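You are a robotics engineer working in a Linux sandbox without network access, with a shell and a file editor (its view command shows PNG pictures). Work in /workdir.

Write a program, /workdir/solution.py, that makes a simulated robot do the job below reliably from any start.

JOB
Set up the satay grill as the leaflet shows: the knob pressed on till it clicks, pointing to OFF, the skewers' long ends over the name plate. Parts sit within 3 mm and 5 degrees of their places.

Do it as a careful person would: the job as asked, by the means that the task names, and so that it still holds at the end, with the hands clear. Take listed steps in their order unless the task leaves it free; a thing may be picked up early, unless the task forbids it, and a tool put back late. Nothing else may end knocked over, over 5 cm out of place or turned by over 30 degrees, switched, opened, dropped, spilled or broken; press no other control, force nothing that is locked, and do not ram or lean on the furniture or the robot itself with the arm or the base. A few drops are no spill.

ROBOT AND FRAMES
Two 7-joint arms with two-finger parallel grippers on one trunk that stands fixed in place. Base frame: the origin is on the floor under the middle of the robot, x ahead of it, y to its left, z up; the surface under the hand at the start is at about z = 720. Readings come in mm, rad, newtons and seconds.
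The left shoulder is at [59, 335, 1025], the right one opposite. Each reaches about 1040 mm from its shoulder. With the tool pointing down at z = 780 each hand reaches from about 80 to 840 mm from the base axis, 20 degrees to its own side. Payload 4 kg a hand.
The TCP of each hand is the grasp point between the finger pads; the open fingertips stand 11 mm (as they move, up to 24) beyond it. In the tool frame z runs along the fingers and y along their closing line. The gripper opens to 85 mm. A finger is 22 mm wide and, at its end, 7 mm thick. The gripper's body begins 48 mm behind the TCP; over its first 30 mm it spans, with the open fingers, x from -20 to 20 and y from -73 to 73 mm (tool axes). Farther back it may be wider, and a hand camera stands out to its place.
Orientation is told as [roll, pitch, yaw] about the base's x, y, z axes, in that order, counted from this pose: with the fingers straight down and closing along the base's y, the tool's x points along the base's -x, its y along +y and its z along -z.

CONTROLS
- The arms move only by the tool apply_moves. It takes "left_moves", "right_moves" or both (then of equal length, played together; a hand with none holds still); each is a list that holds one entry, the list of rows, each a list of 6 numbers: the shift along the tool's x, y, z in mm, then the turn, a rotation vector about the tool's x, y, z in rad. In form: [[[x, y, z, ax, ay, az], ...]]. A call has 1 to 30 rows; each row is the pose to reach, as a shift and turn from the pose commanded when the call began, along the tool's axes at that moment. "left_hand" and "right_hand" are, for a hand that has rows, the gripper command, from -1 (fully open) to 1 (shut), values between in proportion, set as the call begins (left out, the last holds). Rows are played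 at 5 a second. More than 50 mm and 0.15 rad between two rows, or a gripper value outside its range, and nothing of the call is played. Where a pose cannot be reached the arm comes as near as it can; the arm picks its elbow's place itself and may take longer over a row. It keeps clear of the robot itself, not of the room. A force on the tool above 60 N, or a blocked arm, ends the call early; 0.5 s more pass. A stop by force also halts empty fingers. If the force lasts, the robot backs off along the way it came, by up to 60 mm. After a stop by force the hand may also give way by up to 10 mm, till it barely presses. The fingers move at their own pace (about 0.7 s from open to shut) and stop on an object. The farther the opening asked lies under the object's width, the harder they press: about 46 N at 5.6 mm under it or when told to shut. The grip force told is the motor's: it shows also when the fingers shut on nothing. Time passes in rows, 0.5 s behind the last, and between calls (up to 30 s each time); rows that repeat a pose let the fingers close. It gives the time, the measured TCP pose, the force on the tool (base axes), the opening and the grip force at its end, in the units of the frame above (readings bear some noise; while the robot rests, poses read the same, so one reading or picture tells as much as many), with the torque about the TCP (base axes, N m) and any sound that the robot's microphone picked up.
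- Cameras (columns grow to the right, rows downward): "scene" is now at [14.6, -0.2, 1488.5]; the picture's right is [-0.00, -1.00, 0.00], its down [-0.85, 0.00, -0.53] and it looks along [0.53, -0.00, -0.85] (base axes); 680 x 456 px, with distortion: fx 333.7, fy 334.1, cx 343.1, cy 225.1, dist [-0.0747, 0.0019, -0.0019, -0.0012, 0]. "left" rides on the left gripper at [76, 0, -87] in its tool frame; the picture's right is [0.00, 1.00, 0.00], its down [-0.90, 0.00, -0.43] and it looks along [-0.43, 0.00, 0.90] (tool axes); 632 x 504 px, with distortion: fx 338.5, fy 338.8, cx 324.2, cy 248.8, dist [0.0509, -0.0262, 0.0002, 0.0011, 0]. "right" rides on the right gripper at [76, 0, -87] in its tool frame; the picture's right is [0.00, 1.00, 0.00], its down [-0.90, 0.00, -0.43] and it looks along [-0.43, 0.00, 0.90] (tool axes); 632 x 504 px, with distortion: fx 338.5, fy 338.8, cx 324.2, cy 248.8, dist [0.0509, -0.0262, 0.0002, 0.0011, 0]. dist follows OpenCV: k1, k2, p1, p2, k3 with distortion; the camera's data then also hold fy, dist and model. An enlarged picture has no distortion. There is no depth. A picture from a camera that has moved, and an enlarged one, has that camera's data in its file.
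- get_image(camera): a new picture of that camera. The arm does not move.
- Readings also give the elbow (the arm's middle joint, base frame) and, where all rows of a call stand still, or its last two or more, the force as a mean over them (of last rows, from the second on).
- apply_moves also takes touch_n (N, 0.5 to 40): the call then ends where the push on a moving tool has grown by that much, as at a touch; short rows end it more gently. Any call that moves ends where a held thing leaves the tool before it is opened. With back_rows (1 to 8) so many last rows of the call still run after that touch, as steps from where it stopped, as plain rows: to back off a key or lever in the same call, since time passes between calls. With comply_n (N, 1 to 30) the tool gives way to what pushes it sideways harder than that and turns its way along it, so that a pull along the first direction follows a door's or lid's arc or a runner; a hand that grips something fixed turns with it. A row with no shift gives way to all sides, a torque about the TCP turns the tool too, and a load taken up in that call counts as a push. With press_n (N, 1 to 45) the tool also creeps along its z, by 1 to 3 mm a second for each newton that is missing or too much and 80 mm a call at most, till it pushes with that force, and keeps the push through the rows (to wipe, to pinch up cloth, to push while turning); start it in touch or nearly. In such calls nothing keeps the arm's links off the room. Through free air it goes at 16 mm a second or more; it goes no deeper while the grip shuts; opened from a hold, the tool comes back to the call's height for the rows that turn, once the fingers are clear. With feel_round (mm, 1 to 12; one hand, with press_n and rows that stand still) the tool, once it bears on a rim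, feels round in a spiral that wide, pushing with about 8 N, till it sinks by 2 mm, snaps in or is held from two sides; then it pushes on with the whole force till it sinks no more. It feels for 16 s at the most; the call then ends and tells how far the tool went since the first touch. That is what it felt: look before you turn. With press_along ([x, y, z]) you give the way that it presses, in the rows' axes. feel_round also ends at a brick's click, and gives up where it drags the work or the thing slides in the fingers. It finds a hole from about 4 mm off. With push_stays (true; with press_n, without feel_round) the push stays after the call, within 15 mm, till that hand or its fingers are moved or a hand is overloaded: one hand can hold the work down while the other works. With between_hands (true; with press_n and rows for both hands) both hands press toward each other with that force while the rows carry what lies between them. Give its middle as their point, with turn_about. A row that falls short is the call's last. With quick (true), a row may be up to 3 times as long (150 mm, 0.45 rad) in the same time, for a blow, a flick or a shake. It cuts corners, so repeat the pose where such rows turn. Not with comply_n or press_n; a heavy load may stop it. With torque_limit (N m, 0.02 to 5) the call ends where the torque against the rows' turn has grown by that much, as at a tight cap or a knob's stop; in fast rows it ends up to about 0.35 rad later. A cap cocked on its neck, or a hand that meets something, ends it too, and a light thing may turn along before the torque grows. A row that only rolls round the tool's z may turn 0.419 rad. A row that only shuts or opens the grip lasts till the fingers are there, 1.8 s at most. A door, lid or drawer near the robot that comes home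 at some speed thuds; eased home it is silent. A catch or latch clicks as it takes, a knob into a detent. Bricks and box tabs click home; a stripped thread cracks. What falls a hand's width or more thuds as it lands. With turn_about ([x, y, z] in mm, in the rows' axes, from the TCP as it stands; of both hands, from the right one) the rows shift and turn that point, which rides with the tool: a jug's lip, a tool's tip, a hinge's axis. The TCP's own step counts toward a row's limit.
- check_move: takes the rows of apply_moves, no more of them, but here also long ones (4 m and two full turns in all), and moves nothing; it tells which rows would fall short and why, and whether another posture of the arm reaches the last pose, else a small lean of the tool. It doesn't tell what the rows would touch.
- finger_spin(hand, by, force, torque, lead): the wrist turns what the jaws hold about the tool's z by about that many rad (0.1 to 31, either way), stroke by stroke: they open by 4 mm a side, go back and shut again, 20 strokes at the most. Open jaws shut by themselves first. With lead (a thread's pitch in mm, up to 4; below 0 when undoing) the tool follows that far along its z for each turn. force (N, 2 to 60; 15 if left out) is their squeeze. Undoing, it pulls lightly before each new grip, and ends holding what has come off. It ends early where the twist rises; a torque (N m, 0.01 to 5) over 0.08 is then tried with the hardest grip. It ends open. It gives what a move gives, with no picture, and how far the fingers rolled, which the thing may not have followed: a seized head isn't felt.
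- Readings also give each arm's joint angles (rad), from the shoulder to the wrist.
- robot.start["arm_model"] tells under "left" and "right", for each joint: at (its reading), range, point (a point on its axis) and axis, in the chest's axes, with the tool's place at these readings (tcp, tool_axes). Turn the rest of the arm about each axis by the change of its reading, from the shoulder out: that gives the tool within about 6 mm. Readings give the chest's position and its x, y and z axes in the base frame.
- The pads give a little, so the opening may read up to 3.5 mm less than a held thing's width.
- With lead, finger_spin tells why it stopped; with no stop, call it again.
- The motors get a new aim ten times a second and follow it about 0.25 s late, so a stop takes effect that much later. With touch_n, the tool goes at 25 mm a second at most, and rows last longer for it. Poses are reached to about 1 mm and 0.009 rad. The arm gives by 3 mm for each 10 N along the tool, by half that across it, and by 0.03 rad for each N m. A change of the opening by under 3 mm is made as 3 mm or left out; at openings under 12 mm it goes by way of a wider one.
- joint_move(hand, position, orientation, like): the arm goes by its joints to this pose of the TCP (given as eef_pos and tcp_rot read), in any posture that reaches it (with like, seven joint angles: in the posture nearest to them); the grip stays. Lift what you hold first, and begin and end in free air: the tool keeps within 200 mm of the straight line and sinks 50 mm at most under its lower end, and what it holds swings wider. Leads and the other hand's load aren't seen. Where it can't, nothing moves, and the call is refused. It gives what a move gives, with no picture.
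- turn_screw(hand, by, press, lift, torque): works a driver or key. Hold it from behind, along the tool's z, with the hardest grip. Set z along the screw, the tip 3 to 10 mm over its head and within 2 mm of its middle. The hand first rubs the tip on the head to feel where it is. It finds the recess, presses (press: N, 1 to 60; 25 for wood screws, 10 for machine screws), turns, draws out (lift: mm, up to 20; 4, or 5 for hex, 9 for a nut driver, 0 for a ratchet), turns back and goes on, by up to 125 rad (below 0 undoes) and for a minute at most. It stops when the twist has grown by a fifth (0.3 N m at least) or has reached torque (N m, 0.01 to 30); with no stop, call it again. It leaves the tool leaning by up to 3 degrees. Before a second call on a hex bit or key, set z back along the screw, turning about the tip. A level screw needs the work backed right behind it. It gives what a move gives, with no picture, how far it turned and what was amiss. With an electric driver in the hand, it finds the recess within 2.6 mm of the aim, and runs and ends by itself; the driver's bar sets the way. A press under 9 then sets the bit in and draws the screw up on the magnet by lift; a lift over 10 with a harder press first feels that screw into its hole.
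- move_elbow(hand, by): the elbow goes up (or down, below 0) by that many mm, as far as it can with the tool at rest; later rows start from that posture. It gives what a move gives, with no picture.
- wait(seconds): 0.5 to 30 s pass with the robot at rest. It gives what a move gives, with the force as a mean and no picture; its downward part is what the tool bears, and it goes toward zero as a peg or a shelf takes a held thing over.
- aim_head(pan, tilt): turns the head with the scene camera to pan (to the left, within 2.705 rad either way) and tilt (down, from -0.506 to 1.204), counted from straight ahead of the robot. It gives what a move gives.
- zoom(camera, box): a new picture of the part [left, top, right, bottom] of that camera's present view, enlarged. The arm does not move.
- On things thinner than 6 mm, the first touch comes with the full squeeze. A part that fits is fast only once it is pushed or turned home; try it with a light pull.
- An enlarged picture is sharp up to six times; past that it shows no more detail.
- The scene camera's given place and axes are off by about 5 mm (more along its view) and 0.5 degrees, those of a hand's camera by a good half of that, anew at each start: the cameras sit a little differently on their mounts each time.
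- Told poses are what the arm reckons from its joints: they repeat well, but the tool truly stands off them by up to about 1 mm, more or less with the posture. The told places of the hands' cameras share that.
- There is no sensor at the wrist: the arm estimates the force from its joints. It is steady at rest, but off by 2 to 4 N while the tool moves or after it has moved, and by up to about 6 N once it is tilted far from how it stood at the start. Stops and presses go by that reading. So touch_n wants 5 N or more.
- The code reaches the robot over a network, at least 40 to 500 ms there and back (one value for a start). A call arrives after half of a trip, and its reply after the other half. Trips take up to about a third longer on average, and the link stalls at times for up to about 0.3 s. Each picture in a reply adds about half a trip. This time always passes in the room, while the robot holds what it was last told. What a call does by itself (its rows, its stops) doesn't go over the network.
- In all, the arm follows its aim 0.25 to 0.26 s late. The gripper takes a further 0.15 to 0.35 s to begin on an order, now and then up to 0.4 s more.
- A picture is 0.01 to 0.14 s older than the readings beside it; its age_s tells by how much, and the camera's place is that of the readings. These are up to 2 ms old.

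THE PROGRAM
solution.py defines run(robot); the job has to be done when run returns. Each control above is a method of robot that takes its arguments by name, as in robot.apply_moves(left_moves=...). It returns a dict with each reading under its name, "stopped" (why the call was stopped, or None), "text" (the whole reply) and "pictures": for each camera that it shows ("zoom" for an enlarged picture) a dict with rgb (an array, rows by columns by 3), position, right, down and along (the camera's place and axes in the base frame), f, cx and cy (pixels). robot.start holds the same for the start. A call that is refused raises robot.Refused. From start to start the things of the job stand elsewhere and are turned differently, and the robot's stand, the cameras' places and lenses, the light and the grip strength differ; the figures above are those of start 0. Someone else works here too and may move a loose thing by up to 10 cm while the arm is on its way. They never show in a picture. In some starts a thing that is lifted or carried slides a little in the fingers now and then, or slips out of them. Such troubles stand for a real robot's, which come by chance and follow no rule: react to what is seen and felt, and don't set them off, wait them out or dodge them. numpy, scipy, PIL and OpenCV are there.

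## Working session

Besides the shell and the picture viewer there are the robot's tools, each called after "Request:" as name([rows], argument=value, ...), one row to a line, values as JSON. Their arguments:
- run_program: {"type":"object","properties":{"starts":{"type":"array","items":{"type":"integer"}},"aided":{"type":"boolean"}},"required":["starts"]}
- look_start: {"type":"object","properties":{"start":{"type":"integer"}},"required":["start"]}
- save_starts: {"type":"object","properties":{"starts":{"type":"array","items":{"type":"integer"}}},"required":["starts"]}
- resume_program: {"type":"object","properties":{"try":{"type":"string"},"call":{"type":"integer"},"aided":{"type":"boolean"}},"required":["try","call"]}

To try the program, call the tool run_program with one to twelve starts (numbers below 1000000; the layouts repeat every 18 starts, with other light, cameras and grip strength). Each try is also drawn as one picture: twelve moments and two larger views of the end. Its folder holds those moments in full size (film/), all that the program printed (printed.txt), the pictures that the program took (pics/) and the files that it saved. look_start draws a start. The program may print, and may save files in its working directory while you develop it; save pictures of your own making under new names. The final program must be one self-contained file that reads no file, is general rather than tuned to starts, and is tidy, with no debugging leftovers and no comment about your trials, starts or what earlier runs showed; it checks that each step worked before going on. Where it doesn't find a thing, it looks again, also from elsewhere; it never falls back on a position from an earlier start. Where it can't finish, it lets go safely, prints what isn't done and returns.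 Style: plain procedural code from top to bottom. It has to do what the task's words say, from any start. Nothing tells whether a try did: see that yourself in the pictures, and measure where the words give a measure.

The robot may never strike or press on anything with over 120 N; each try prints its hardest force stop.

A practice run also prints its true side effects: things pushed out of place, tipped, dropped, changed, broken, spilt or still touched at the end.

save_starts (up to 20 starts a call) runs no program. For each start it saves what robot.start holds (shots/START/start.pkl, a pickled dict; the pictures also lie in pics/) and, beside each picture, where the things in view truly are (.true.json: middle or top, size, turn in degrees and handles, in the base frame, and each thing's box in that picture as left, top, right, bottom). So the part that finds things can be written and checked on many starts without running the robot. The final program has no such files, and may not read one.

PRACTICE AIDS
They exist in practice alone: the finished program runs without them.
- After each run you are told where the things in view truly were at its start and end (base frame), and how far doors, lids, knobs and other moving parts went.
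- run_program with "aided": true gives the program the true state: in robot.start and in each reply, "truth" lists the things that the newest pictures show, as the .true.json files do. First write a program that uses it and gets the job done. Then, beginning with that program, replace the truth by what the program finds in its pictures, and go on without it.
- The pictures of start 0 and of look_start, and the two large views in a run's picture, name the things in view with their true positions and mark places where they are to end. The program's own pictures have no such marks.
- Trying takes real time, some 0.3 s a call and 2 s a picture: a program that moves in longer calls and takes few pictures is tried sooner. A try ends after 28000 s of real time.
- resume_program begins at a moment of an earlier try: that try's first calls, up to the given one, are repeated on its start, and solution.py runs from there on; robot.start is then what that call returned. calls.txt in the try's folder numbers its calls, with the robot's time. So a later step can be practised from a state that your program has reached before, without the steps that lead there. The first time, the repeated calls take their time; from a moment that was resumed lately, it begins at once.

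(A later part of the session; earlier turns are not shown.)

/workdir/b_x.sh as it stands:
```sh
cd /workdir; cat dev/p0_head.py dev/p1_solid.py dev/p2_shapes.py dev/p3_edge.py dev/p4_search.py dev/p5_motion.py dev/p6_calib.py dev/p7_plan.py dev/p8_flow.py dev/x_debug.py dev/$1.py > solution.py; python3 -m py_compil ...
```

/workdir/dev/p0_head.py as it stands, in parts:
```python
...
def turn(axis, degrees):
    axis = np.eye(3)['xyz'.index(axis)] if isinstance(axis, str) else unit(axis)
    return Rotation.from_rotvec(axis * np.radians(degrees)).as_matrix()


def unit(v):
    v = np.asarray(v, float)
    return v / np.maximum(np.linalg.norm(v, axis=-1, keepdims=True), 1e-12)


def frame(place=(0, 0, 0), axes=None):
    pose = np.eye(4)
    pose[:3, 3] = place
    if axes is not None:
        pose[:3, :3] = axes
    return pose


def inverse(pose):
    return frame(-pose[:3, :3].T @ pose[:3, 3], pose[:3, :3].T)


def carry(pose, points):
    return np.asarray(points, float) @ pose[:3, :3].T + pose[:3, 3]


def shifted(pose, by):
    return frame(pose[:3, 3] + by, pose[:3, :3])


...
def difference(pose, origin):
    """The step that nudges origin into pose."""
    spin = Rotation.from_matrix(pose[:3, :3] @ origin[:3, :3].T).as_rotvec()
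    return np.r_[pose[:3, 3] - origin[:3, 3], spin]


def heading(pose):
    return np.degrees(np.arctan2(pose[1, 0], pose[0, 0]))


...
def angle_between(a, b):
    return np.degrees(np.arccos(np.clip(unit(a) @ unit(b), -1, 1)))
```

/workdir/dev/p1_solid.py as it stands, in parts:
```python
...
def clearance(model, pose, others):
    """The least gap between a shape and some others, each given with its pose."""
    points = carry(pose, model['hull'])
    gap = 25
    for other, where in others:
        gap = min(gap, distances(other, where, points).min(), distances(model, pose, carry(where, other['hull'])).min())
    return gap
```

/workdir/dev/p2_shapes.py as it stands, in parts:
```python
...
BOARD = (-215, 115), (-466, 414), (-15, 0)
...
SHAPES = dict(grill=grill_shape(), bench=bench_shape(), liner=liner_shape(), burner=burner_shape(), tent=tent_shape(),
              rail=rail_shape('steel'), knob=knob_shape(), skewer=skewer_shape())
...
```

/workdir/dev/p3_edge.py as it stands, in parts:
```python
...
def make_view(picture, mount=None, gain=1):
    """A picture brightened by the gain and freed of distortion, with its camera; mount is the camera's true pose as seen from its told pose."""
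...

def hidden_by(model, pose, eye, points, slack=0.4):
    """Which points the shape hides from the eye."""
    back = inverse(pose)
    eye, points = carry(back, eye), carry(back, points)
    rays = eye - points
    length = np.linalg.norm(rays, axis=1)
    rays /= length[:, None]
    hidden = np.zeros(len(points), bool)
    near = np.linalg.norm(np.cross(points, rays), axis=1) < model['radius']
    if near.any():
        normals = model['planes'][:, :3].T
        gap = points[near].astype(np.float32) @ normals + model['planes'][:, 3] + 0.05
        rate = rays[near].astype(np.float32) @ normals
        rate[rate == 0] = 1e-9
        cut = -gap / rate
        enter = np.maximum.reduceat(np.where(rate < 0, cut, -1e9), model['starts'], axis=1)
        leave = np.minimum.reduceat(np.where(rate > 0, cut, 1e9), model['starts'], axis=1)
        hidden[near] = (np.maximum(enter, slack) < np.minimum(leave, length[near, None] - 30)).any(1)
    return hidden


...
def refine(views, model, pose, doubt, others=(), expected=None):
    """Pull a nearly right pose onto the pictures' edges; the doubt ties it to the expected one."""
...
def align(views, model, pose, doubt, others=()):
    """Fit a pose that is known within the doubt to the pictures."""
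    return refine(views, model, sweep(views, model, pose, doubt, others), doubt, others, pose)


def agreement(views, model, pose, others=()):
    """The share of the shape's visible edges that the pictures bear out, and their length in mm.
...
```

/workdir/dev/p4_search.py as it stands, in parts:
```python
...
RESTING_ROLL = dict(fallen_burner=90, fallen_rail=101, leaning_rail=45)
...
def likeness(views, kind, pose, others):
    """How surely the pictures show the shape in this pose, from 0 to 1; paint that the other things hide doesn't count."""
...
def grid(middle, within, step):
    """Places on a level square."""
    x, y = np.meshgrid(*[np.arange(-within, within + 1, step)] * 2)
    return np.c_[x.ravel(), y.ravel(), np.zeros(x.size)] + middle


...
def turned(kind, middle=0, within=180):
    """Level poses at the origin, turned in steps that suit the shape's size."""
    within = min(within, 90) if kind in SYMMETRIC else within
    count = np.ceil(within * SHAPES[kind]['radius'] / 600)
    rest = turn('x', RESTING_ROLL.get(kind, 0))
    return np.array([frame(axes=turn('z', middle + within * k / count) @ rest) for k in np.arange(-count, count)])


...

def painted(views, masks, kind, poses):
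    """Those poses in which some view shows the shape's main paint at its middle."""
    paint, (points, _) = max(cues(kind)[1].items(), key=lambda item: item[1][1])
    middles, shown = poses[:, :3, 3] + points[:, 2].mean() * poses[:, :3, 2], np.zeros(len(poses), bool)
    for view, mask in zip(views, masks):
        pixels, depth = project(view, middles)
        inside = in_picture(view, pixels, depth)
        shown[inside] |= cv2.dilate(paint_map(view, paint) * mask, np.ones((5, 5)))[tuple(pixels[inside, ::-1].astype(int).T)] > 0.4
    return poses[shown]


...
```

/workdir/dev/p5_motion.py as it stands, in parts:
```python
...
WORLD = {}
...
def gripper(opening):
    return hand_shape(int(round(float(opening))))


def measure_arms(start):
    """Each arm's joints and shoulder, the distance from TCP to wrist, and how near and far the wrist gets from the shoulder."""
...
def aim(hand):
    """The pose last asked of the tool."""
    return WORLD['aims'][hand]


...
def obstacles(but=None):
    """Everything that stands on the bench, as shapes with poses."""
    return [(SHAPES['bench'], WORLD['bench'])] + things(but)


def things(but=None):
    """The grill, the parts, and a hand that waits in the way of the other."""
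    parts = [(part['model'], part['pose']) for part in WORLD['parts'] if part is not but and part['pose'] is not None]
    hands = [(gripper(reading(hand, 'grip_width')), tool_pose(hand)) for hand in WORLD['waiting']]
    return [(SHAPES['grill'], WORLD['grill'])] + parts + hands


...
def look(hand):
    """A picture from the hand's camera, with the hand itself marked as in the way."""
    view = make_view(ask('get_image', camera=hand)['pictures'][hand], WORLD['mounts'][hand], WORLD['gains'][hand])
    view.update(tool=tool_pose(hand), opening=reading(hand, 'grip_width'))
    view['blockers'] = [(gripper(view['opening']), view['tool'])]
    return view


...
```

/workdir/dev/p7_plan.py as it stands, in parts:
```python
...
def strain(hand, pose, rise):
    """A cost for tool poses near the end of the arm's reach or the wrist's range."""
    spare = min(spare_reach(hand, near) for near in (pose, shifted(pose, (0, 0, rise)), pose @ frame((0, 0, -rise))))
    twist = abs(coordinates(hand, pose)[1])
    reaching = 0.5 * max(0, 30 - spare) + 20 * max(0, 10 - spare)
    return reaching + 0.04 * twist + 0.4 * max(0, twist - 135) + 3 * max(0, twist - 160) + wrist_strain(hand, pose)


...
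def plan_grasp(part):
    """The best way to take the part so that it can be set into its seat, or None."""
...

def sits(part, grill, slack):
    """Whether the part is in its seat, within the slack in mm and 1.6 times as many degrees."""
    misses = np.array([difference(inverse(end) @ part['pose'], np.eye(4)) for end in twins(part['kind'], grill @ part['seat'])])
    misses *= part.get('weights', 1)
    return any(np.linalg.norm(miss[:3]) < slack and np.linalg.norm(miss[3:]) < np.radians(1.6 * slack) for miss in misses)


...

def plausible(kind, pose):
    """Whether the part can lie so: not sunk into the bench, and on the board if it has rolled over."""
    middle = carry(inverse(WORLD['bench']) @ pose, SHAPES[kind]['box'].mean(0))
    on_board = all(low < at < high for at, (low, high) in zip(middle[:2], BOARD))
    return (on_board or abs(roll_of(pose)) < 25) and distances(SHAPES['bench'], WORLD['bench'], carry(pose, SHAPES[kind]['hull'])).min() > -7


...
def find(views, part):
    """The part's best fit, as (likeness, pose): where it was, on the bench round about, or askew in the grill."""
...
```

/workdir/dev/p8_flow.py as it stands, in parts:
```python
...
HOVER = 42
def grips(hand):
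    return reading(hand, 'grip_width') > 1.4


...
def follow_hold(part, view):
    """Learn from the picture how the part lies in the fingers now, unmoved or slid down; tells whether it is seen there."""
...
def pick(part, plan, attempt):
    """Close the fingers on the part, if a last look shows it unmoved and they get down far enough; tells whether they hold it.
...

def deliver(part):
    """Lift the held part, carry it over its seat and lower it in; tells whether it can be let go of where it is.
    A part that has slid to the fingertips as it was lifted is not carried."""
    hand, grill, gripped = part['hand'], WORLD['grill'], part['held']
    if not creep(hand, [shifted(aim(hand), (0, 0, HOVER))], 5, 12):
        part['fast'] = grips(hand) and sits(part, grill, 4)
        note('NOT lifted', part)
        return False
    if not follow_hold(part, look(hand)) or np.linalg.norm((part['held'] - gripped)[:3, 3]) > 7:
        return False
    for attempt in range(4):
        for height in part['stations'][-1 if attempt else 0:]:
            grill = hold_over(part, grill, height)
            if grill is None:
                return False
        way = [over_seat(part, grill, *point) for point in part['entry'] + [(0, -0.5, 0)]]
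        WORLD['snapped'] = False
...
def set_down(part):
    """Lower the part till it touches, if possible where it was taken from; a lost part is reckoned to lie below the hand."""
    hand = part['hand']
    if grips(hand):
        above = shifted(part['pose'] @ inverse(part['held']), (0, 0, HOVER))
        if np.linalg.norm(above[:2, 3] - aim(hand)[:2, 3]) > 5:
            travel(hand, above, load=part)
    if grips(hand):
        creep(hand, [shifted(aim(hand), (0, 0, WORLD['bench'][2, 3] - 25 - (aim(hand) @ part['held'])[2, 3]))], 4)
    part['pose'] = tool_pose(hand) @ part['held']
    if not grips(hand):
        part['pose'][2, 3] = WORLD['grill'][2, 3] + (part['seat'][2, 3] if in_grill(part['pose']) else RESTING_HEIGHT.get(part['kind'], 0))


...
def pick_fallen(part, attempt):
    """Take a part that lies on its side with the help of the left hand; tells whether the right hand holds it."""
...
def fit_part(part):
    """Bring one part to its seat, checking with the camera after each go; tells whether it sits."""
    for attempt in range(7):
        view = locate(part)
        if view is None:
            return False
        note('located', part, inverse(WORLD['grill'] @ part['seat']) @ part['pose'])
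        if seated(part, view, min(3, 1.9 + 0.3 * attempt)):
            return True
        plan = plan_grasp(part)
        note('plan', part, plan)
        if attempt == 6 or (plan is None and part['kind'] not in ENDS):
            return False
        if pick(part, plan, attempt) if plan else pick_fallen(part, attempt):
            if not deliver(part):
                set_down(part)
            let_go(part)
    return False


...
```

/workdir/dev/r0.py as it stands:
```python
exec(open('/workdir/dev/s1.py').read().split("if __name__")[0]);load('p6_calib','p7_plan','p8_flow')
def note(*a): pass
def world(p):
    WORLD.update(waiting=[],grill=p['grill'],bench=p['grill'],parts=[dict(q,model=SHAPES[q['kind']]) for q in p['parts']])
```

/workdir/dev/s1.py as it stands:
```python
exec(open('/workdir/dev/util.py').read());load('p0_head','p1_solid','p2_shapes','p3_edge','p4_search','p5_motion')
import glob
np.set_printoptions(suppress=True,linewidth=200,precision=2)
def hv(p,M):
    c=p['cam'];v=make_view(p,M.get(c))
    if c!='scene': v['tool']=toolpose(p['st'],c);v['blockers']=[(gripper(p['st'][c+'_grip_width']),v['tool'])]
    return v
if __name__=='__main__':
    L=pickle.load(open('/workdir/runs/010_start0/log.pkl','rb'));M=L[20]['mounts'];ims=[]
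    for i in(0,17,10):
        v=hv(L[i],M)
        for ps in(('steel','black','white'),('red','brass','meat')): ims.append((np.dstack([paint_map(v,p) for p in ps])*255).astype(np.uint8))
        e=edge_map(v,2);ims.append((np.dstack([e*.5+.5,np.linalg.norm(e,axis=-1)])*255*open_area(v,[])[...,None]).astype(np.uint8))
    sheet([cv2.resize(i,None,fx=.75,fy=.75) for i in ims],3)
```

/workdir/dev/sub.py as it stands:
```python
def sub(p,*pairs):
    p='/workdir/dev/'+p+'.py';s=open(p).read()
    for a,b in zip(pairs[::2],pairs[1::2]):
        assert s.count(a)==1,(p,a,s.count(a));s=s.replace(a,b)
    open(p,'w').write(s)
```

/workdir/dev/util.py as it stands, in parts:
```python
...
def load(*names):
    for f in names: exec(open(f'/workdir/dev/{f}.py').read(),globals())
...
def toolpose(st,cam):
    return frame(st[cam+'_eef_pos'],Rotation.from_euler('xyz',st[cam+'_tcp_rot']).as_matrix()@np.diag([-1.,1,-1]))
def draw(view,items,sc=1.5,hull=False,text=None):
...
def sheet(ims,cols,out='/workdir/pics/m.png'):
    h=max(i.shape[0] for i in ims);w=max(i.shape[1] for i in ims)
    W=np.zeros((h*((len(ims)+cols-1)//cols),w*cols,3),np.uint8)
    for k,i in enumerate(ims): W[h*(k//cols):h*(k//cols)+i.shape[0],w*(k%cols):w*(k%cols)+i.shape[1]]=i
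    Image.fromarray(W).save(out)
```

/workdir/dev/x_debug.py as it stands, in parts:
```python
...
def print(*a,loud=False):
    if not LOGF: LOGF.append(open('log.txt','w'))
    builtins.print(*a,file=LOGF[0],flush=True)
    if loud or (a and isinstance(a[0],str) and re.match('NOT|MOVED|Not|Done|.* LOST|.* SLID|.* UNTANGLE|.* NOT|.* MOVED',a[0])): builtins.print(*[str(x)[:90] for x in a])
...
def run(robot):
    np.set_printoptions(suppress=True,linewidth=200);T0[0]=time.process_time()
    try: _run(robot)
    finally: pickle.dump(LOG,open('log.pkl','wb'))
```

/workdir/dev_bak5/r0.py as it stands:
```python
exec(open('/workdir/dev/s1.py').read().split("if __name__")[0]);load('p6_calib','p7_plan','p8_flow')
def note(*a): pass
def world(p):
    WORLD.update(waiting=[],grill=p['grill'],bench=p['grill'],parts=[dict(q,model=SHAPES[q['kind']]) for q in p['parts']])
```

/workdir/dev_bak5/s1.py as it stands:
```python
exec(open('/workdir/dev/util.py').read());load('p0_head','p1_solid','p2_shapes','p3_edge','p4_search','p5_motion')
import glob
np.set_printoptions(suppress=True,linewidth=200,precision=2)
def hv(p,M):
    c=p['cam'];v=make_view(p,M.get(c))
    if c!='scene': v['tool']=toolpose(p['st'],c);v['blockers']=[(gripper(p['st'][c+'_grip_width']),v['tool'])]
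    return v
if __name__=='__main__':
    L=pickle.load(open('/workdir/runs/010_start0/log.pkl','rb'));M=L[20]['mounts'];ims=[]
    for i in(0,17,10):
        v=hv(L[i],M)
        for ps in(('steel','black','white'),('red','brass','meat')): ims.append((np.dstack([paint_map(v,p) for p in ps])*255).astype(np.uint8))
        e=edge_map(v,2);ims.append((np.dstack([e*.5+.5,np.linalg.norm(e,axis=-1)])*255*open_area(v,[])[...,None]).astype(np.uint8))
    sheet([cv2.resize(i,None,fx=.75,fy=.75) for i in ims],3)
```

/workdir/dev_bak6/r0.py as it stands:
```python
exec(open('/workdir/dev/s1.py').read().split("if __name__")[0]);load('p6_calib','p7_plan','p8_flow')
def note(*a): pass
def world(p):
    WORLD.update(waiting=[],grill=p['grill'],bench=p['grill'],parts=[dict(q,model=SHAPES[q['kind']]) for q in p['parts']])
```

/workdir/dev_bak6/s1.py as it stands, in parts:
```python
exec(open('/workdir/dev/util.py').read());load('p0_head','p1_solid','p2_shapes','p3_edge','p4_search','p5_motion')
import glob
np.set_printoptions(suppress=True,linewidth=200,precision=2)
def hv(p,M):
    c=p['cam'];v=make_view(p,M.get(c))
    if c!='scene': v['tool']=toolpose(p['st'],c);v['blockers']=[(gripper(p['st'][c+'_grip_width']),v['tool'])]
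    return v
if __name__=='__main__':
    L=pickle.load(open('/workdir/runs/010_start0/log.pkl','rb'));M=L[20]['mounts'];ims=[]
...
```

View /workdir/pics/m.png

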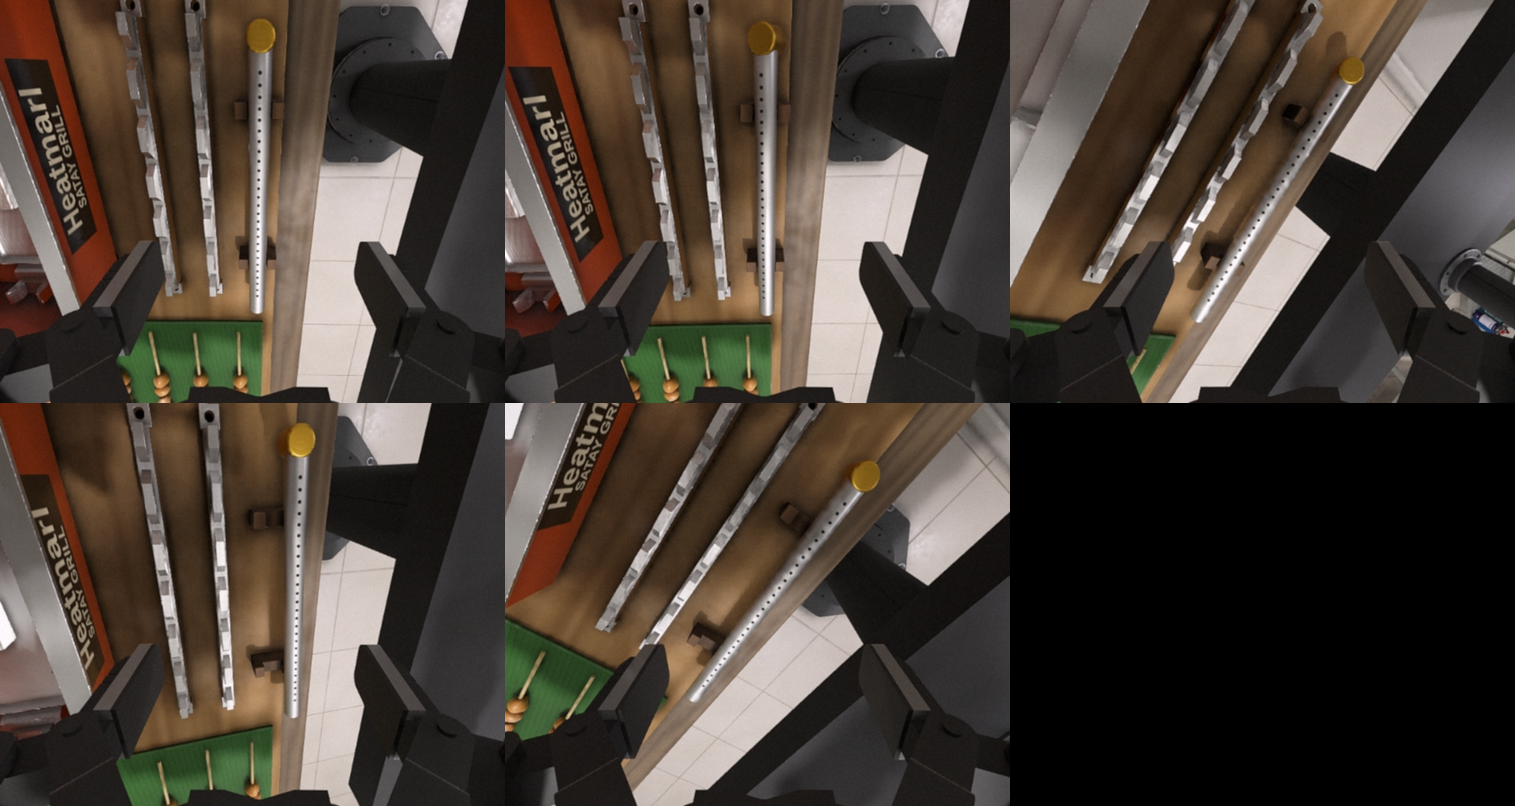

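```bash
cd /workdir; export OMP_NUM_THREADS=1 OPENBLAS_NUM_THREADS=1; cat > dev/q1.py <<'E'
exec(open("/workdir/dev/r0.py").read())
L=pickle.load(open('/workdir/runs/025_start105/log.pkl','rb'));p=L[21];world(p)
CAM=frame((76,0,-87),np.column_stack([(0,1,0),unit((-0.90,0,-0.43)),unit((-0.43,0,0.9))]))
q=L[23];cam=make_view(q)['told'];CAM=inverse(toolpose(q['st'],'right'))@cam
def pv(n,w):
    d=json.load(open(f'/workdir/runs/024_start105/pics/{n:03d}_right.json'));d['rgb']=np.array(Image.open(f'/workdir/runs/024_start105/pics/{n:03d}_right.png').convert('RGB'))
    v=make_view(d,p['mounts']['right']);v['tool']=v['told']@inverse(CAM);v['blockers']=[(gripper(w),v['tool'])];return v
part=WORLD['parts'][1];G=WORLD['grill']
def f(p): d=difference(inverse(G@frame((-196,34,24),turn('z',-90)))@p,np.eye(4));return f"{d[:3].round(1)} {np.degrees(d[3:]).round(1)}"
ims=[]
for look_,hover,lift in (([75],78,85),([91,94],98,104),([109,112],116,121)):
    vs=[pv(n,85) for n in look_];l,pose=find(vs,part);print(l,f(pose));part['pose']=pose
    v=pv(hover,27);pose=align([v],part['model'],pose,(1,1,.4,.2,.2,.3),things(part));print(' hover',f(pose),likeness([v],'burner',pose,things(part)))
    held=inverse(v['tool']@frame((0,0,42)))@pose
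    v=pv(lift,16);last=v['tool']@held;model=part['model'];others=things(part)
    for k in range(4):
        fits = [refine([v], model, last, (0.6, 0.6, 0.8, 2, 0.6, 0.2), others),
                align([v], model, shifted(last, (0, 0, -5)), (0.6, 0.7, 4, 2, 0.6, 0.2), others),
                align([v], model, shifted(last, (0, 0, -3)), (1.5, 0.7, 4, 2, 3, 0.2), others)]
        print('   ',[(round(agreement([v],model,x,others)[0],2),(inverse(last)@x)[:3,3].round(1)) for x in fits])
    ims+=[draw(vs[0],[(model,part['pose'])],.8),draw(v,[(model,last)],.8)]
sheet(ims,2)
E
python3 dev/q1.py
```

```text
0.5956601189317858 [-0.2  0.   0.2] [-0.  0. -0.]
 hover [-0.6  0.1  0.1] [-0. -0.  0.] 0.6346497078519898
    [(np.float64(0.81), array([0.5, 0.3, 0.4])), (np.float64(0.81), array([0.5, 0.3, 0.5])), (np.float64(0.81), array([0.5, 0.3, 0.5]))]
    [(np.float64(0.81), array([0.5, 0.3, 0.4])), (np.float64(0.81), array([0.5, 0.3, 0.5])), (np.float64(0.81), array([0.5, 0.3, 0.5]))]
    [(np.float64(0.81), array([0.5, 0.3, 0.4])), (np.float64(0.81), array([0.5, 0.3, 0.4])), (np.float64(0.81), array([0.5, 0.3, 0.5]))]
    [(np.float64(0.81), array([0.5, 0.3, 0.4])), (np.float64(0.81), array([0.5, 0.3, 0.4])), (np.float64(0.81), array([0.5, 0.3, 0.5]))]
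0.529644793430671 [-0.  -0.7  0.3] [-22.5  -0.3   0.1]
 hover [-0.3 -0.6  0.3] [-22.5  -0.2   0.2] 0.542898067783979
    [(np.float64(0.78), array([ 0.2, -0.2, -0.2])), (np.float64(0.78), array([ 0.2, -0.2, -0.3])), (np.float64(0.78), array([ 0.2, -0.2, -0.3]))]
    [(np.float64(0.78), array([ 0.2, -0.2, -0.2])), (np.float64(0.77), array([ 0.2, -0.2, -0.3])), (np.float64(0.77), array([ 0.2, -0.2, -0.3]))]
    [(np.float64(0.78), array([ 0.2, -0.2, -0.2])), (np.float64(0.78), array([ 0.2, -0.2, -0.3])), (np.float64(0.78), array([ 0.2, -0.2, -0.3]))]
    [(np.float64(0.78), array([ 0.2, -0.2, -0.2])), (np.float64(0.78), array([ 0.2, -0.2, -0.3])), (np.float64(0.78), array([ 0.2, -0.2, -0.3]))]
0.1905582679598078 [ 0.6 -5.8 26. ] [175.1   2.1   0.5]
 hover [ 0.7 -4.3 25.9] [175.1   2.    0.5] 0.04224097923967891
    [(np.float64(0.08), array([-0.1,  0.1, -0.2])), (np.float64(0.13), array([-0.1, -1.7,  5.1])), (np.float64(0.11), array([-0.1, -1.2, -0.2]))]
    [(np.float64(0.08), array([-0.1,  0.1, -0.2])), (np.float64(0.13), array([-0.1, -1.7,  5.2])), (np.float64(0.12), array([-0.6, -1.2, -0.6]))]
    [(np.float64(0.08), array([-0.1,  0.1, -0.2])), (np.float64(0.13), array([-0.1, -1.7,  5.2])), (np.float64(0.11), array([-0.1, -1.3, -0.1]))]
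    [(np.float64(0.08), array([-0.1,  0.1, -0.2])), (np.float64(0.13), array([-0.1, -1.7,  5.2])), (np.float64(0.12), array([-0.1, -1.3, -0.3]))]
```

```bash
cd /workdir; export OMP_NUM_THREADS=1 OPENBLAS_NUM_THREADS=1; cat > dev/q2.py <<'E'
exec(open("/workdir/dev/q1.py").read().split("ims=[]")[0])
for n in (75,78,85,91,94,98,104,109,112,116,121):
    t=pv(n,27)['tool'];print(n,carry(inverse(G),t[:3,3]).round(1),t[:3,2].round(2))
E
python3 dev/q2.py
```

```text
75 [-196.9   11.6  142.7] [ 0. -0. -1.]
78 [-196.3   14.2   83.5] [ 0. -0. -1.]
85 [-195.7   14.4   83.2] [ 0. -0. -1.]
91 [-194.    10.2  141.2] [-0.01 -0.   -1.  ]
94 [-146.    40.7  132. ] [-0.33 -0.22 -0.92]
98 [-174.6   14.5   79.8] [-0.38 -0.   -0.93]
104 [-190.6   14.4   82.8] [-0.38 -0.   -0.93]
109 [-155.5    7.8  138.8] [-0.23 -0.   -0.97]
112 [-194.8   12.3  148.5] [-0.01 -0.   -1.  ]
116 [-208.7   10.8   91. ] [-0.01 -0.   -1.  ]
121 [-209.    10.9   90.5] [-0.01 -0.   -1.  ]
```

```bash
cd /workdir; export OMP_NUM_THREADS=1 OPENBLAS_NUM_THREADS=1; cat > dev/q3.py <<'E'
exec(open("/workdir/dev/r0.py").read())
for d in sorted(glob.glob('/workdir/runs/02[0-9]_*')):
    if not os.path.exists(d+'/log.pkl'): continue
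    L=pickle.load(open(d+'/log.pkl','rb'));out=[]
    for i,p in enumerate(L):
        if 'hover' in p.get('fits',{}):
            k,pose,_=p['fits']['hover'];t=toolpose(p['st'],p['cam']);rel=inverse(pose)@t
            roll=np.degrees(np.arcsin(rel[2,1]));tilt=angle_between(pose[:3,2],(0,0,1))
            if k in('burner','skewer') or (abs(roll)<4 and tilt<5): continue
            n=0
            for q in L[i+1:]:
                if 'held' in q.get('fits',{}): n+=1
                else: break
            out.append(f"{k}#{i} roll{roll:.0f} tilt{tilt:.0f} holds{n}")
    if out: print(d[14:],'; '.join(out))
E
python3 dev/q3.py
```

```text
020_start63 liner#17 roll8 tilt0 holds2; rail#51 roll16 tilt0 holds2
020_start64 rail#51 roll16 tilt0 holds2
020_start65 rail#48 roll16 tilt0 holds2; knob#53 roll-16 tilt0 holds2
020_start66 rail#48 roll16 tilt0 holds2; knob#53 roll-24 tilt0 holds0; knob#55 roll-24 tilt0 holds0; knob#57 roll-24 tilt0 holds0; knob#59 roll-24 tilt0 holds0; knob#61 roll-24 tilt0 holds0; knob#63 roll-24 tilt0 holds0
020_start67 rail#53 roll16 tilt0 holds2
020_start69 rail#50 roll16 tilt0 holds2; knob#55 roll-8 tilt0 holds2
020_start70 rail#48 roll16 tilt0 holds2
020_start71 rail#49 roll16 tilt0 holds2
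021_start66 rail#48 roll16 tilt0 holds2
021_start70 rail#51 roll16 tilt0 holds2
021_start72 tent#29 roll-8 tilt8 holds2; rail#49 roll16 tilt0 holds2; knob#55 roll-16 tilt38 holds2
021_start73 liner#17 roll8 tilt0 holds2; rail#48 roll16 tilt0 holds2
021_start74 rail#48 roll16 tilt0 holds2
021_start75 rail#48 roll16 tilt0 holds2; knob#53 roll-16 tilt0 holds0; knob#56 roll-7 tilt0 holds2
021_start76 rail#52 roll16 tilt0 holds2
021_start77 rail#48 roll16 tilt0 holds2
022_start78 rail#48 roll16 tilt0 holds2; knob#54 roll24 tilt0 holds2
022_start79 tent#39 roll-0 tilt15 holds2; rail#59 roll16 tilt0 holds2; knob#65 roll-0 tilt38 holds2
022_start80 rail#51 roll16 tilt0 holds2
022_start83 rail#48 roll16 tilt0 holds2; knob#53 roll-16 tilt0 holds2
022_start84 rail#48 roll16 tilt0 holds2; knob#53 roll-24 tilt0 holds2
022_start86 liner#18 roll24 tilt15 holds2; rail#49 roll16 tilt0 holds2
023_start0 liner#27 roll-0 tilt14 holds2; tent#39 roll-8 tilt8 holds1; tent#88 roll0 tilt19 holds2; rail#98 roll16 tilt0 holds2; knob#104 roll-16 tilt38 holds1; knob#108 roll8 tilt0 holds2
023_start1 liner#17 roll8 tilt0 holds1; liner#27 roll0 tilt8 holds2; rail#175 roll16 tilt0 holds2
023_start5 liner#30 roll-24 tilt10 holds0; liner#42 roll-24 tilt8 holds0; liner#54 roll-24 tilt7 holds0; liner#63 roll-24 tilt6 holds0
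023_start8 liner#30 roll-0 tilt30 holds2; tent#102 roll0 tilt12 holds0; rail#161 roll16 tilt0 holds2
025_start102 rail#48 roll16 tilt0 holds2; knob#53 roll-24 tilt0 holds5; knob#60 roll-24 tilt0 holds5; knob#67 roll-24 tilt0 holds5; knob#74 roll-24 tilt0 holds4
025_start105 rail#48 roll16 tilt0 holds2; knob#53 roll-8 tilt0 holds2
025_start108 tent#29 roll-8 tilt8 holds2; rail#49 roll16 tilt0 holds2; knob#55 roll-16 tilt37 holds3
```

```bash
cd /workdir; cat dev/sub.py; cat > /tmp/e1.py <<'E'
exec(open('dev/sub.py').read())
sub('p7_plan','''def sits(part, grill, slack):''','''def roomy_place(part):
    """The nearest pose in which the held part stands level on the board with room for the hand, or else the pose it was taken from."""
    around, start = obstacles(part), inverse(WORLD['bench']) @ part['pose']
    places = grid((*start[:2, 3], 0), 200, 20)
    for place in sorted(places, key=lambda place: np.linalg.norm(place - start[:3, 3])):
        level = frame(place, turn('z', heading(start)))
        if on_board(carry(level, part['model']['hull'])):
            pose = WORLD['bench'] @ shifted(level, (0, 0, 9))
            tool = pose @ inverse(part['held'])
            gap = min(clearance(part['model'], pose, around), clearance(gripper(part['width'] + 11), tool, around))
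            if gap > 8 and clearance(gripper(part['width'] + 11), shifted(tool, (0, 0, -9)), things(part)) > 8 and strain(part['hand'], tool, 30) < 25:
                return WORLD['bench'] @ level
    return part['pose']


def sits(part, grill, slack):''',
'''def plausible(kind, pose):''','''def on_board(points):
    """Whether all the points, in the bench's frame, are over the board."""
    low, high = np.transpose(BOARD[:2])
    return ((low < points[..., :2]) & (points[..., :2] < high)).all()


def plausible(kind, pose):''',
'''    on_board = all(low < at < high for at, (low, high) in zip(middle[:2], BOARD))
    return (on_board or abs''','''    return (on_board(middle) or abs''')
sub('p8_flow','''    """Lower the part till it touches, if possible where it was taken from; a lost part is reckoned to lie below the hand."""
    hand = part['hand']
    if grips(hand):
        above = shifted(part['pose'] @ inverse(part['held']), (0, 0, HOVER))
        if np.linalg.norm(above[:2, 3] - aim(hand)[:2, 3]) > 5:
''','''    """Lower the part till it touches, near where it was taken from; a lost part is reckoned to lie below the hand."""
    hand = part['hand']
    if grips(hand):
        above = shifted((part['pose'] if part['round'] else roomy_place(part)) @ inverse(part['held']), (0, 0, HOVER))
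        if np.linalg.norm(difference(above, aim(hand)) * (1, 1, 0, 150, 150, 150)) > 8:
''',
'''def deliver(part):
    """Lift the held part, carry it over its seat and lower it in; tells whether it can be let go of where it is.
    A part that has slid to the fingertips as it was lifted is not carried."""
    hand, grill, gripped = part['hand'], WORLD['grill'], part['held']
''','''def deliver(part, choosy):
    """Lift the held part, carry it over its seat and lower it in; tells whether it can be let go of where it is.
    A part that has slid to the fingertips as it was lifted is not carried, and if choosy neither is a knob that was taken askew."""
    hand, grill, gripped = part['hand'], WORLD['grill'], part['held']
    askew = choosy and part['kind'] == 'knob' and abs(aim(hand)[:3, 1] @ part['pose'][:3, 2]) > 0.2
''','''    if not follow_hold(part, look(hand)) or''','''    if askew or not follow_hold(part, look(hand)) or''',
'if not deliver(part):','if not deliver(part, attempt < 4):',
'for attempt in range(7):','for attempt in range(9):','if attempt == 6 or','if attempt == 8 or')
E
python3 /tmp/e1.py; grep -n "attempt" dev/p8_flow.py
```

```text
def sub(p,*pairs):
    p='/workdir/dev/'+p+'.py';s=open(p).read()
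    for a,b in zip(pairs[::2],pairs[1::2]):
        assert s.count(a)==1,(p,a,s.count(a));s=s.replace(a,b)
    open(p,'w').write(s)
43:def pick(part, plan, attempt):
45:    Later attempts are less strict in both."""
53:    if likeness([view], part['kind'], pose, others) < (0.65 - 0.1 * attempt) * part['likeness']:
60:    if off[2] > -3 - 0.8 * attempt:
117:    for attempt in range(4):
118:        for height in part['stations'][-1 if attempt else 0:]:
168:def pick_fallen(part, attempt):
175:    if pick(part, plan, attempt):
203:    for attempt in range(9):
208:        if seated(part, view, min(3, 1.9 + 0.3 * attempt)):
212:        if attempt == 8 or (plan is None and part['kind'] not in ENDS):
214:        if pick(part, plan, attempt) if plan else pick_fallen(part, attempt):
215:            if not deliver(part, attempt < 4):
```

```bash
cd /workdir; export OMP_NUM_THREADS=1 OPENBLAS_NUM_THREADS=1; cat > /tmp/e1.py <<'E'
exec(open('dev/sub.py').read())
sub('p7_plan','''    around, start = obstacles(part), inverse(WORLD['bench']) @ part['pose']
    places = grid((*start[:2, 3], 0), 200, 20)
    for place in sorted(places, key=lambda place: np.linalg.norm(place - start[:3, 3])):
        level = frame(place, turn('z', heading(start)))
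        if on_board(carry(level, part['model']['hull'])):
            pose = WORLD['bench'] @ shifted(level, (0, 0, 9))
            tool = pose @ inverse(part['held'])
            gap = min(clearance(part['model'], pose, around), clearance(gripper(part['width'] + 11), tool, around))
            if gap > 8 and clearance(gripper(part['width'] + 11), shifted(tool, (0, 0, -9)), things(part)) > 8 and strain(part['hand'], tool, 30) < 25:
                return WORLD['bench'] @ level
    return part['pose']
''','''    model, around, start = part['model'], obstacles(part), inverse(WORLD['bench']) @ part['pose']
    for place in sorted(grid((*start[:2, 3], 0), 200, 20), key=lambda place: np.linalg.norm(place - start[:3, 3])):
        level = frame(place, turn('z', heading(start)))
        pose, tool = WORLD['bench'] @ level, WORLD['bench'] @ level @ inverse(part['held'])
        if (on_board(carry(level, model['hull'])) and strain(part['hand'], tool, 40) < 40
                and clearance(model, shifted(pose, (0, 0, 9)), around) > 8 and clearance(gripper(part['width'] + 22), tool, around) > 3):
            return pose
    return part['pose']
''')
sub('p8_flow',"if pick(part, plan, attempt) if plan else pick_fallen(part, attempt):","if pick(part, plan, min(attempt, 5)) if plan else pick_fallen(part, min(attempt, 5)):")
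E
python3 /tmp/e1.py; cat > dev/q4.py <<'E'
exec(open("/workdir/dev/r0.py").read())
def arms(run):
    n=int(run.split('start')[1])%18
    WORLD['arms']=measure_arms(pickle.load(open(f'/workdir/shots/{n}/start.pkl','rb')))
for d in ['025_start102','025_start108','022_start84','022_start86','022_start78','021_start72','023_start0']:
    L=pickle.load(open('/workdir/runs/'+d+'/log.pkl','rb'));arms(d)
    for i,p in enumerate(L):
        if 'hover' in p.get('fits',{}):
            k,pose,j=p['fits']['hover']
            if k in('burner','skewer'): continue
            world(p);WORLD['readings']=p['st'];part=[q for q in WORLD['parts'] if q['pose'] is not None and q['kind']==k and np.linalg.norm(q['pose'][:3,3]-pose[:3,3])<5][0]
            plan=plan_grasp(part)
            if not plan: continue
            part['held']=inverse(plan['grip']);t=time.time();r=roomy_place(part);t=time.time()-t
            mv=(r-part['pose'])[:3,3];same=r is part['pose'];part['pose']=r;p2=plan_grasp(part)
            if np.linalg.norm(mv)>3 or same: print(d,k,i,'same' if same else mv.round(),round(t,1),round(plan['cost']),p2 and round(p2['cost']),p2 and round(np.degrees(np.arcsin((inverse(r)@p2['take'])[2,1]))))
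E
python3 dev/q4.py
```

```text
025_start102 liner 17 same 0.1 4 4 0
025_start102 tent 38 [-20.   0.  -1.] 0.0 8 3 0
025_start102 rail 48 [-40.   0.  -0.] 0.1 63 7 0
025_start102 knob 53 [-20.  60.   0.] 0.0 35 27 -8
025_start102 knob 60 [-20.  60.   0.] 0.0 35 26 -8
025_start102 knob 67 [-20.  60.   0.] 0.0 35 26 -8
025_start102 knob 74 [-40.  80.   0.] 0.0 42 28 -8
025_start108 liner 17 [-100.   40.   -1.] 0.0 2 2 0
025_start108 tent 29 [  40. -140.   -0.] 0.2 11 6 0
025_start108 rail 49 [-40.   0.  -0.] 0.1 68 7 0
025_start108 knob 55 [ 60. -80.   4.] 0.0 33 22 8
022_start84 liner 17 same 0.2 4 4 0
022_start84 tent 38 [-20.  -0.  -1.] 0.0 8 3 0
022_start84 rail 48 [-40.  -0.  -0.] 0.1 63 7 0
022_start84 knob 53 [-40.  60.   1.] 0.0 36 26 -8
022_start86 liner 18 [-60.  60.  -1.] 0.0 100 3 0
022_start86 rail 49 [-40.   0.  -0.] 0.1 64 6 0
022_start86 knob 54 [20. -0.  0.] 0.0 9 8 0
022_start78 liner 17 [-20.  40.  -1.] 0.0 9 8 0
022_start78 rail 48 [-40.   0.   0.] 0.1 73 7 0
022_start78 knob 54 [-40.   0.   0.] 0.0 28 3 0
021_start72 liner 17 [-100.   40.   -1.] 0.0 2 2 0
021_start72 tent 29 [  40. -140.   -0.] 0.1 11 6 0
021_start72 rail 49 [-40.   0.  -0.] 0.1 66 7 0
021_start72 knob 55 [ 60. -80.   3.] 0.0 33 22 8
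023_start0 liner 17 [-100.   40.   -1.] 0.1 2 2 0
023_start0 liner 27 same 0.5 6 6 0
023_start0 tent 39 [  40. -140.   -0.] 0.2 11 6 0
023_start0 tent 88 same 0.7 5 5 0
023_start0 rail 98 [-40.   0.  -0.] 0.1 79 7 0
023_start0 knob 104 [ 60. -80.   4.] 0.0 33 22 8
023_start0 knob 108 [-20.   0.   0.] 0.0 16 3 0
```

```bash
cd /workdir; export OMP_NUM_THREADS=1 OPENBLAS_NUM_THREADS=1; cat > /tmp/e1.py <<'E'
exec(open('dev/sub.py').read())
sub('p7_plan',"""        level = frame(place, turn('z', heading(start)))
""","""        level = frame(place, turn('z', heading(part['seat'] if part['kind'] == 'knob' else start)))
""")
sub('p3_edge','''def hidden_by(model, pose, eye, points, slack=0.4):''','''def crossings(model, points, rays):
    """For rays from points, in the shape's frame: how far along they enter and leave each of its solids."""
    normals = model['planes'][:, :3].T
    gap = points.astype(np.float32) @ normals + model['planes'][:, 3] + 0.05
    rate = rays.astype(np.float32) @ normals
    rate[rate == 0] = 1e-9
    cut = -gap / rate
    return (np.maximum.reduceat(np.where(rate < 0, cut, -1e9), model['starts'], axis=1),
            np.minimum.reduceat(np.where(rate > 0, cut, 1e9), model['starts'], axis=1))


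def hidden_by(model, pose, eye, points, slack=0.4):''',
'''        normals = model['planes'][:, :3].T
        gap = points[near].astype(np.float32) @ normals + model['planes'][:, 3] + 0.05
        rate = rays[near].astype(np.float32) @ normals
        rate[rate == 0] = 1e-9
        cut = -gap / rate
        enter = np.maximum.reduceat(np.where(rate < 0, cut, -1e9), model['starts'], axis=1)
        leave = np.minimum.reduceat(np.where(rate > 0, cut, 1e9), model['starts'], axis=1)
''','''        enter, leave = crossings(model, points[near], rays[near])
''')
sub('p4_search','''def painted(views, masks, kind, poses):''','''def relief(places, others):
    """How far the things rise over each of the places."""
    heights = np.full(len(places), -np.inf)
    for model, pose in others:
        points = carry(inverse(pose), places)
        near = np.linalg.norm(np.cross(points, pose[2, :3]), axis=1) < model['radius']
        enter, leave = crossings(model, points[near], pose[2:3, :3])
        heights[near] = np.maximum(heights[near], np.where(enter < leave, leave, -np.inf).max(1))
    return heights


def resting(kind, middle, within, others):
    """Poses in which the shape lies on top of the other things near a place, each tilted so that its middle is lowest."""
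    model, step = SHAPES[kind], 4
    centre = model['box'].mean(0)
    points = model['hull'][np.unique(np.round(model['hull'] / 7), axis=0, return_index=True)[1]] - centre
    pad = int(np.linalg.norm(points, axis=1).max() / step) + 1
    places, count = grid(middle, within, step), 2 * within // step + 1
    ground = relief(grid(middle, within + pad * step, step), others).reshape(count + 2 * pad, -1)
    windows = np.lib.stride_tricks.sliding_window_view(np.float32(ground), (count, count))
    angles = (0, 6, -6, 13, -13, 22, -22, 33, -33)
    poses = []
    for level in turned(kind):
        across = (0,) if np.ptp(carry(level[:, :] if False else frame(axes=turn('x', RESTING_ROLL.get(kind, 0))), points)[:, 1]) < 30 else angles
        yaw = turn('z', heading(level))
        tilts = np.array([yaw @ turn('y', pitch) @ turn('x', roll) @ yaw.T @ level[:3, :3] for pitch in angles for roll in across])
        heights = []
        for x, y, z in np.float32(tilts @ points.T):
            heights.append((windows[np.rint(y / step).astype(int) + pad, np.rint(x / step).astype(int) + pad] - z[:, None, None]).max(0).ravel())
        best = np.argmin(heights, axis=0)
        found = np.tile(np.eye(4), (len(places), 1, 1))
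        found[:, :3, :3], found[:, :3, 3] = tilts[best], places + np.min(heights, axis=0)[:, None] * (0, 0, 1)
        poses.append(found[np.abs(found[:, 2, 3] - middle[2]) < 150] @ frame(-centre))
    return np.concatenate(poses)


def painted(views, masks, kind, poses):''')
E
python3 /tmp/e1.py; python3 dev/q4.py | grep knob; cat dev/k4.py | head -20; grep -h -E "DROPPED|FAILED" runs/023_start*/log.txt
```

```text
025_start108 knob 55 [40. -0.  4.] 0.0 33 2 0
022_start86 knob 54 [20. -0.  0.] 0.0 9 2 0
022_start78 knob 54 [-20.   0.   0.] 0.0 28 1 0
021_start72 knob 55 [40. -0.  3.] 0.0 33 2 0
023_start0 knob 104 [40. -0.  4.] 0.0 33 2 0
exec(open("/workdir/dev/r0.py").read())
def gains(L): return {h:87/np.median([np.median(p['rgb'].mean(-1)) for p in L if p['cam']==h][:5]) for h in('left','right')}
def ev(v,k,P,oth):
    s,l=agreement(v,SHAPES[k],P,oth);return (s-.25)*l
for run in sys.argv[2:]:
    L=pickle.load(open(f'/workdir/runs/{run}/log.pkl','rb'));g=gains(L)
    for i,p in enumerate(L):
        f=p.get('fits',{}).get('found')
        if not f or f[0]!=sys.argv[1] or world(p) or not in_grill(f[1]): continue
        world(p);part=WORLD['parts'][f[2]];v=hv(dict(p,rgb=np.float32(p['rgb'])*g[p['cam']]),p['mounts']);oth=things(part);k=f[0]
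        S=min(twins(k,WORLD['grill']@part['seat']),key=lambda e:np.linalg.norm(difference(e,f[1])[3:]))
        A=align([v],SHAPES[k],S,(.8,.8,.7,.2,.2,.3),oth);B=align([v],SHAPES[k],S,LEVEL,oth);C=align([v],SHAPES[k],S,TILTED,oth)
        d=lambda P:(lambda m:np.r_[m[:3],np.degrees(m[3:])].round(1))(difference(inverse(S)@P,np.eye(4)))
        print(run[-2:],i,*[f"{n} {likeness([v],k,P,oth):.2f} {ev([v],k,P,oth):.0f}" for n,P in(('seat',A),('lev',B),('tilt',C),('got',f[1]))],d(A)[:3],d(f[1]))
DROPPED liner 0.57 19 [  -1. -154.   98.]
DROPPED tent 0.82 41 [-13.  60. 130.]
FAILED tent 56
DROPPED tent 0.38 59 [ -24. -142.  130.]
FAILED tent 71
DROPPED tent 0.47 74 [  23. -169.  130.]
DROPPED knob 0.59 106 [-117. -170.  119.]
DROPPED skewer 0.59 120 [-25.  78. 141.]
DROPPED liner 0.53 19 [ -28. -165.  113.]
DROPPED tent 0.78 45 [ -4. -24. 130.]
FAILED tent 129
DROPPED tent 0.31 132 [  34. -203.  130.]
FAILED tent 169
DROPPED knob 0.83 182 [ -69. -173.  115.]
DROPPED skewer 0.48 190 [-42.  70. 141.]
FAILED skewer 213
DROPPED skewer 0.55 216 [-24.  79. 137.]
FAILED skewer 218
DROPPED liner 0.56 19 [ -16. -136.  113.]
FAILED liner 67
DROPPED liner 0.62 19 [ -15. -123.  113.]
DROPPED tent 0.33 48 [ -29. -172.  130.]
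FAILED tent 115
FAILED tent 155
DROPPED knob 0.72 168 [ -60. -172.  116.]
DROPPED skewer 0.33 177 [-81. 159. 141.]
DROPPED skewer 0.92 186 [ -0. -57. 141.]
```

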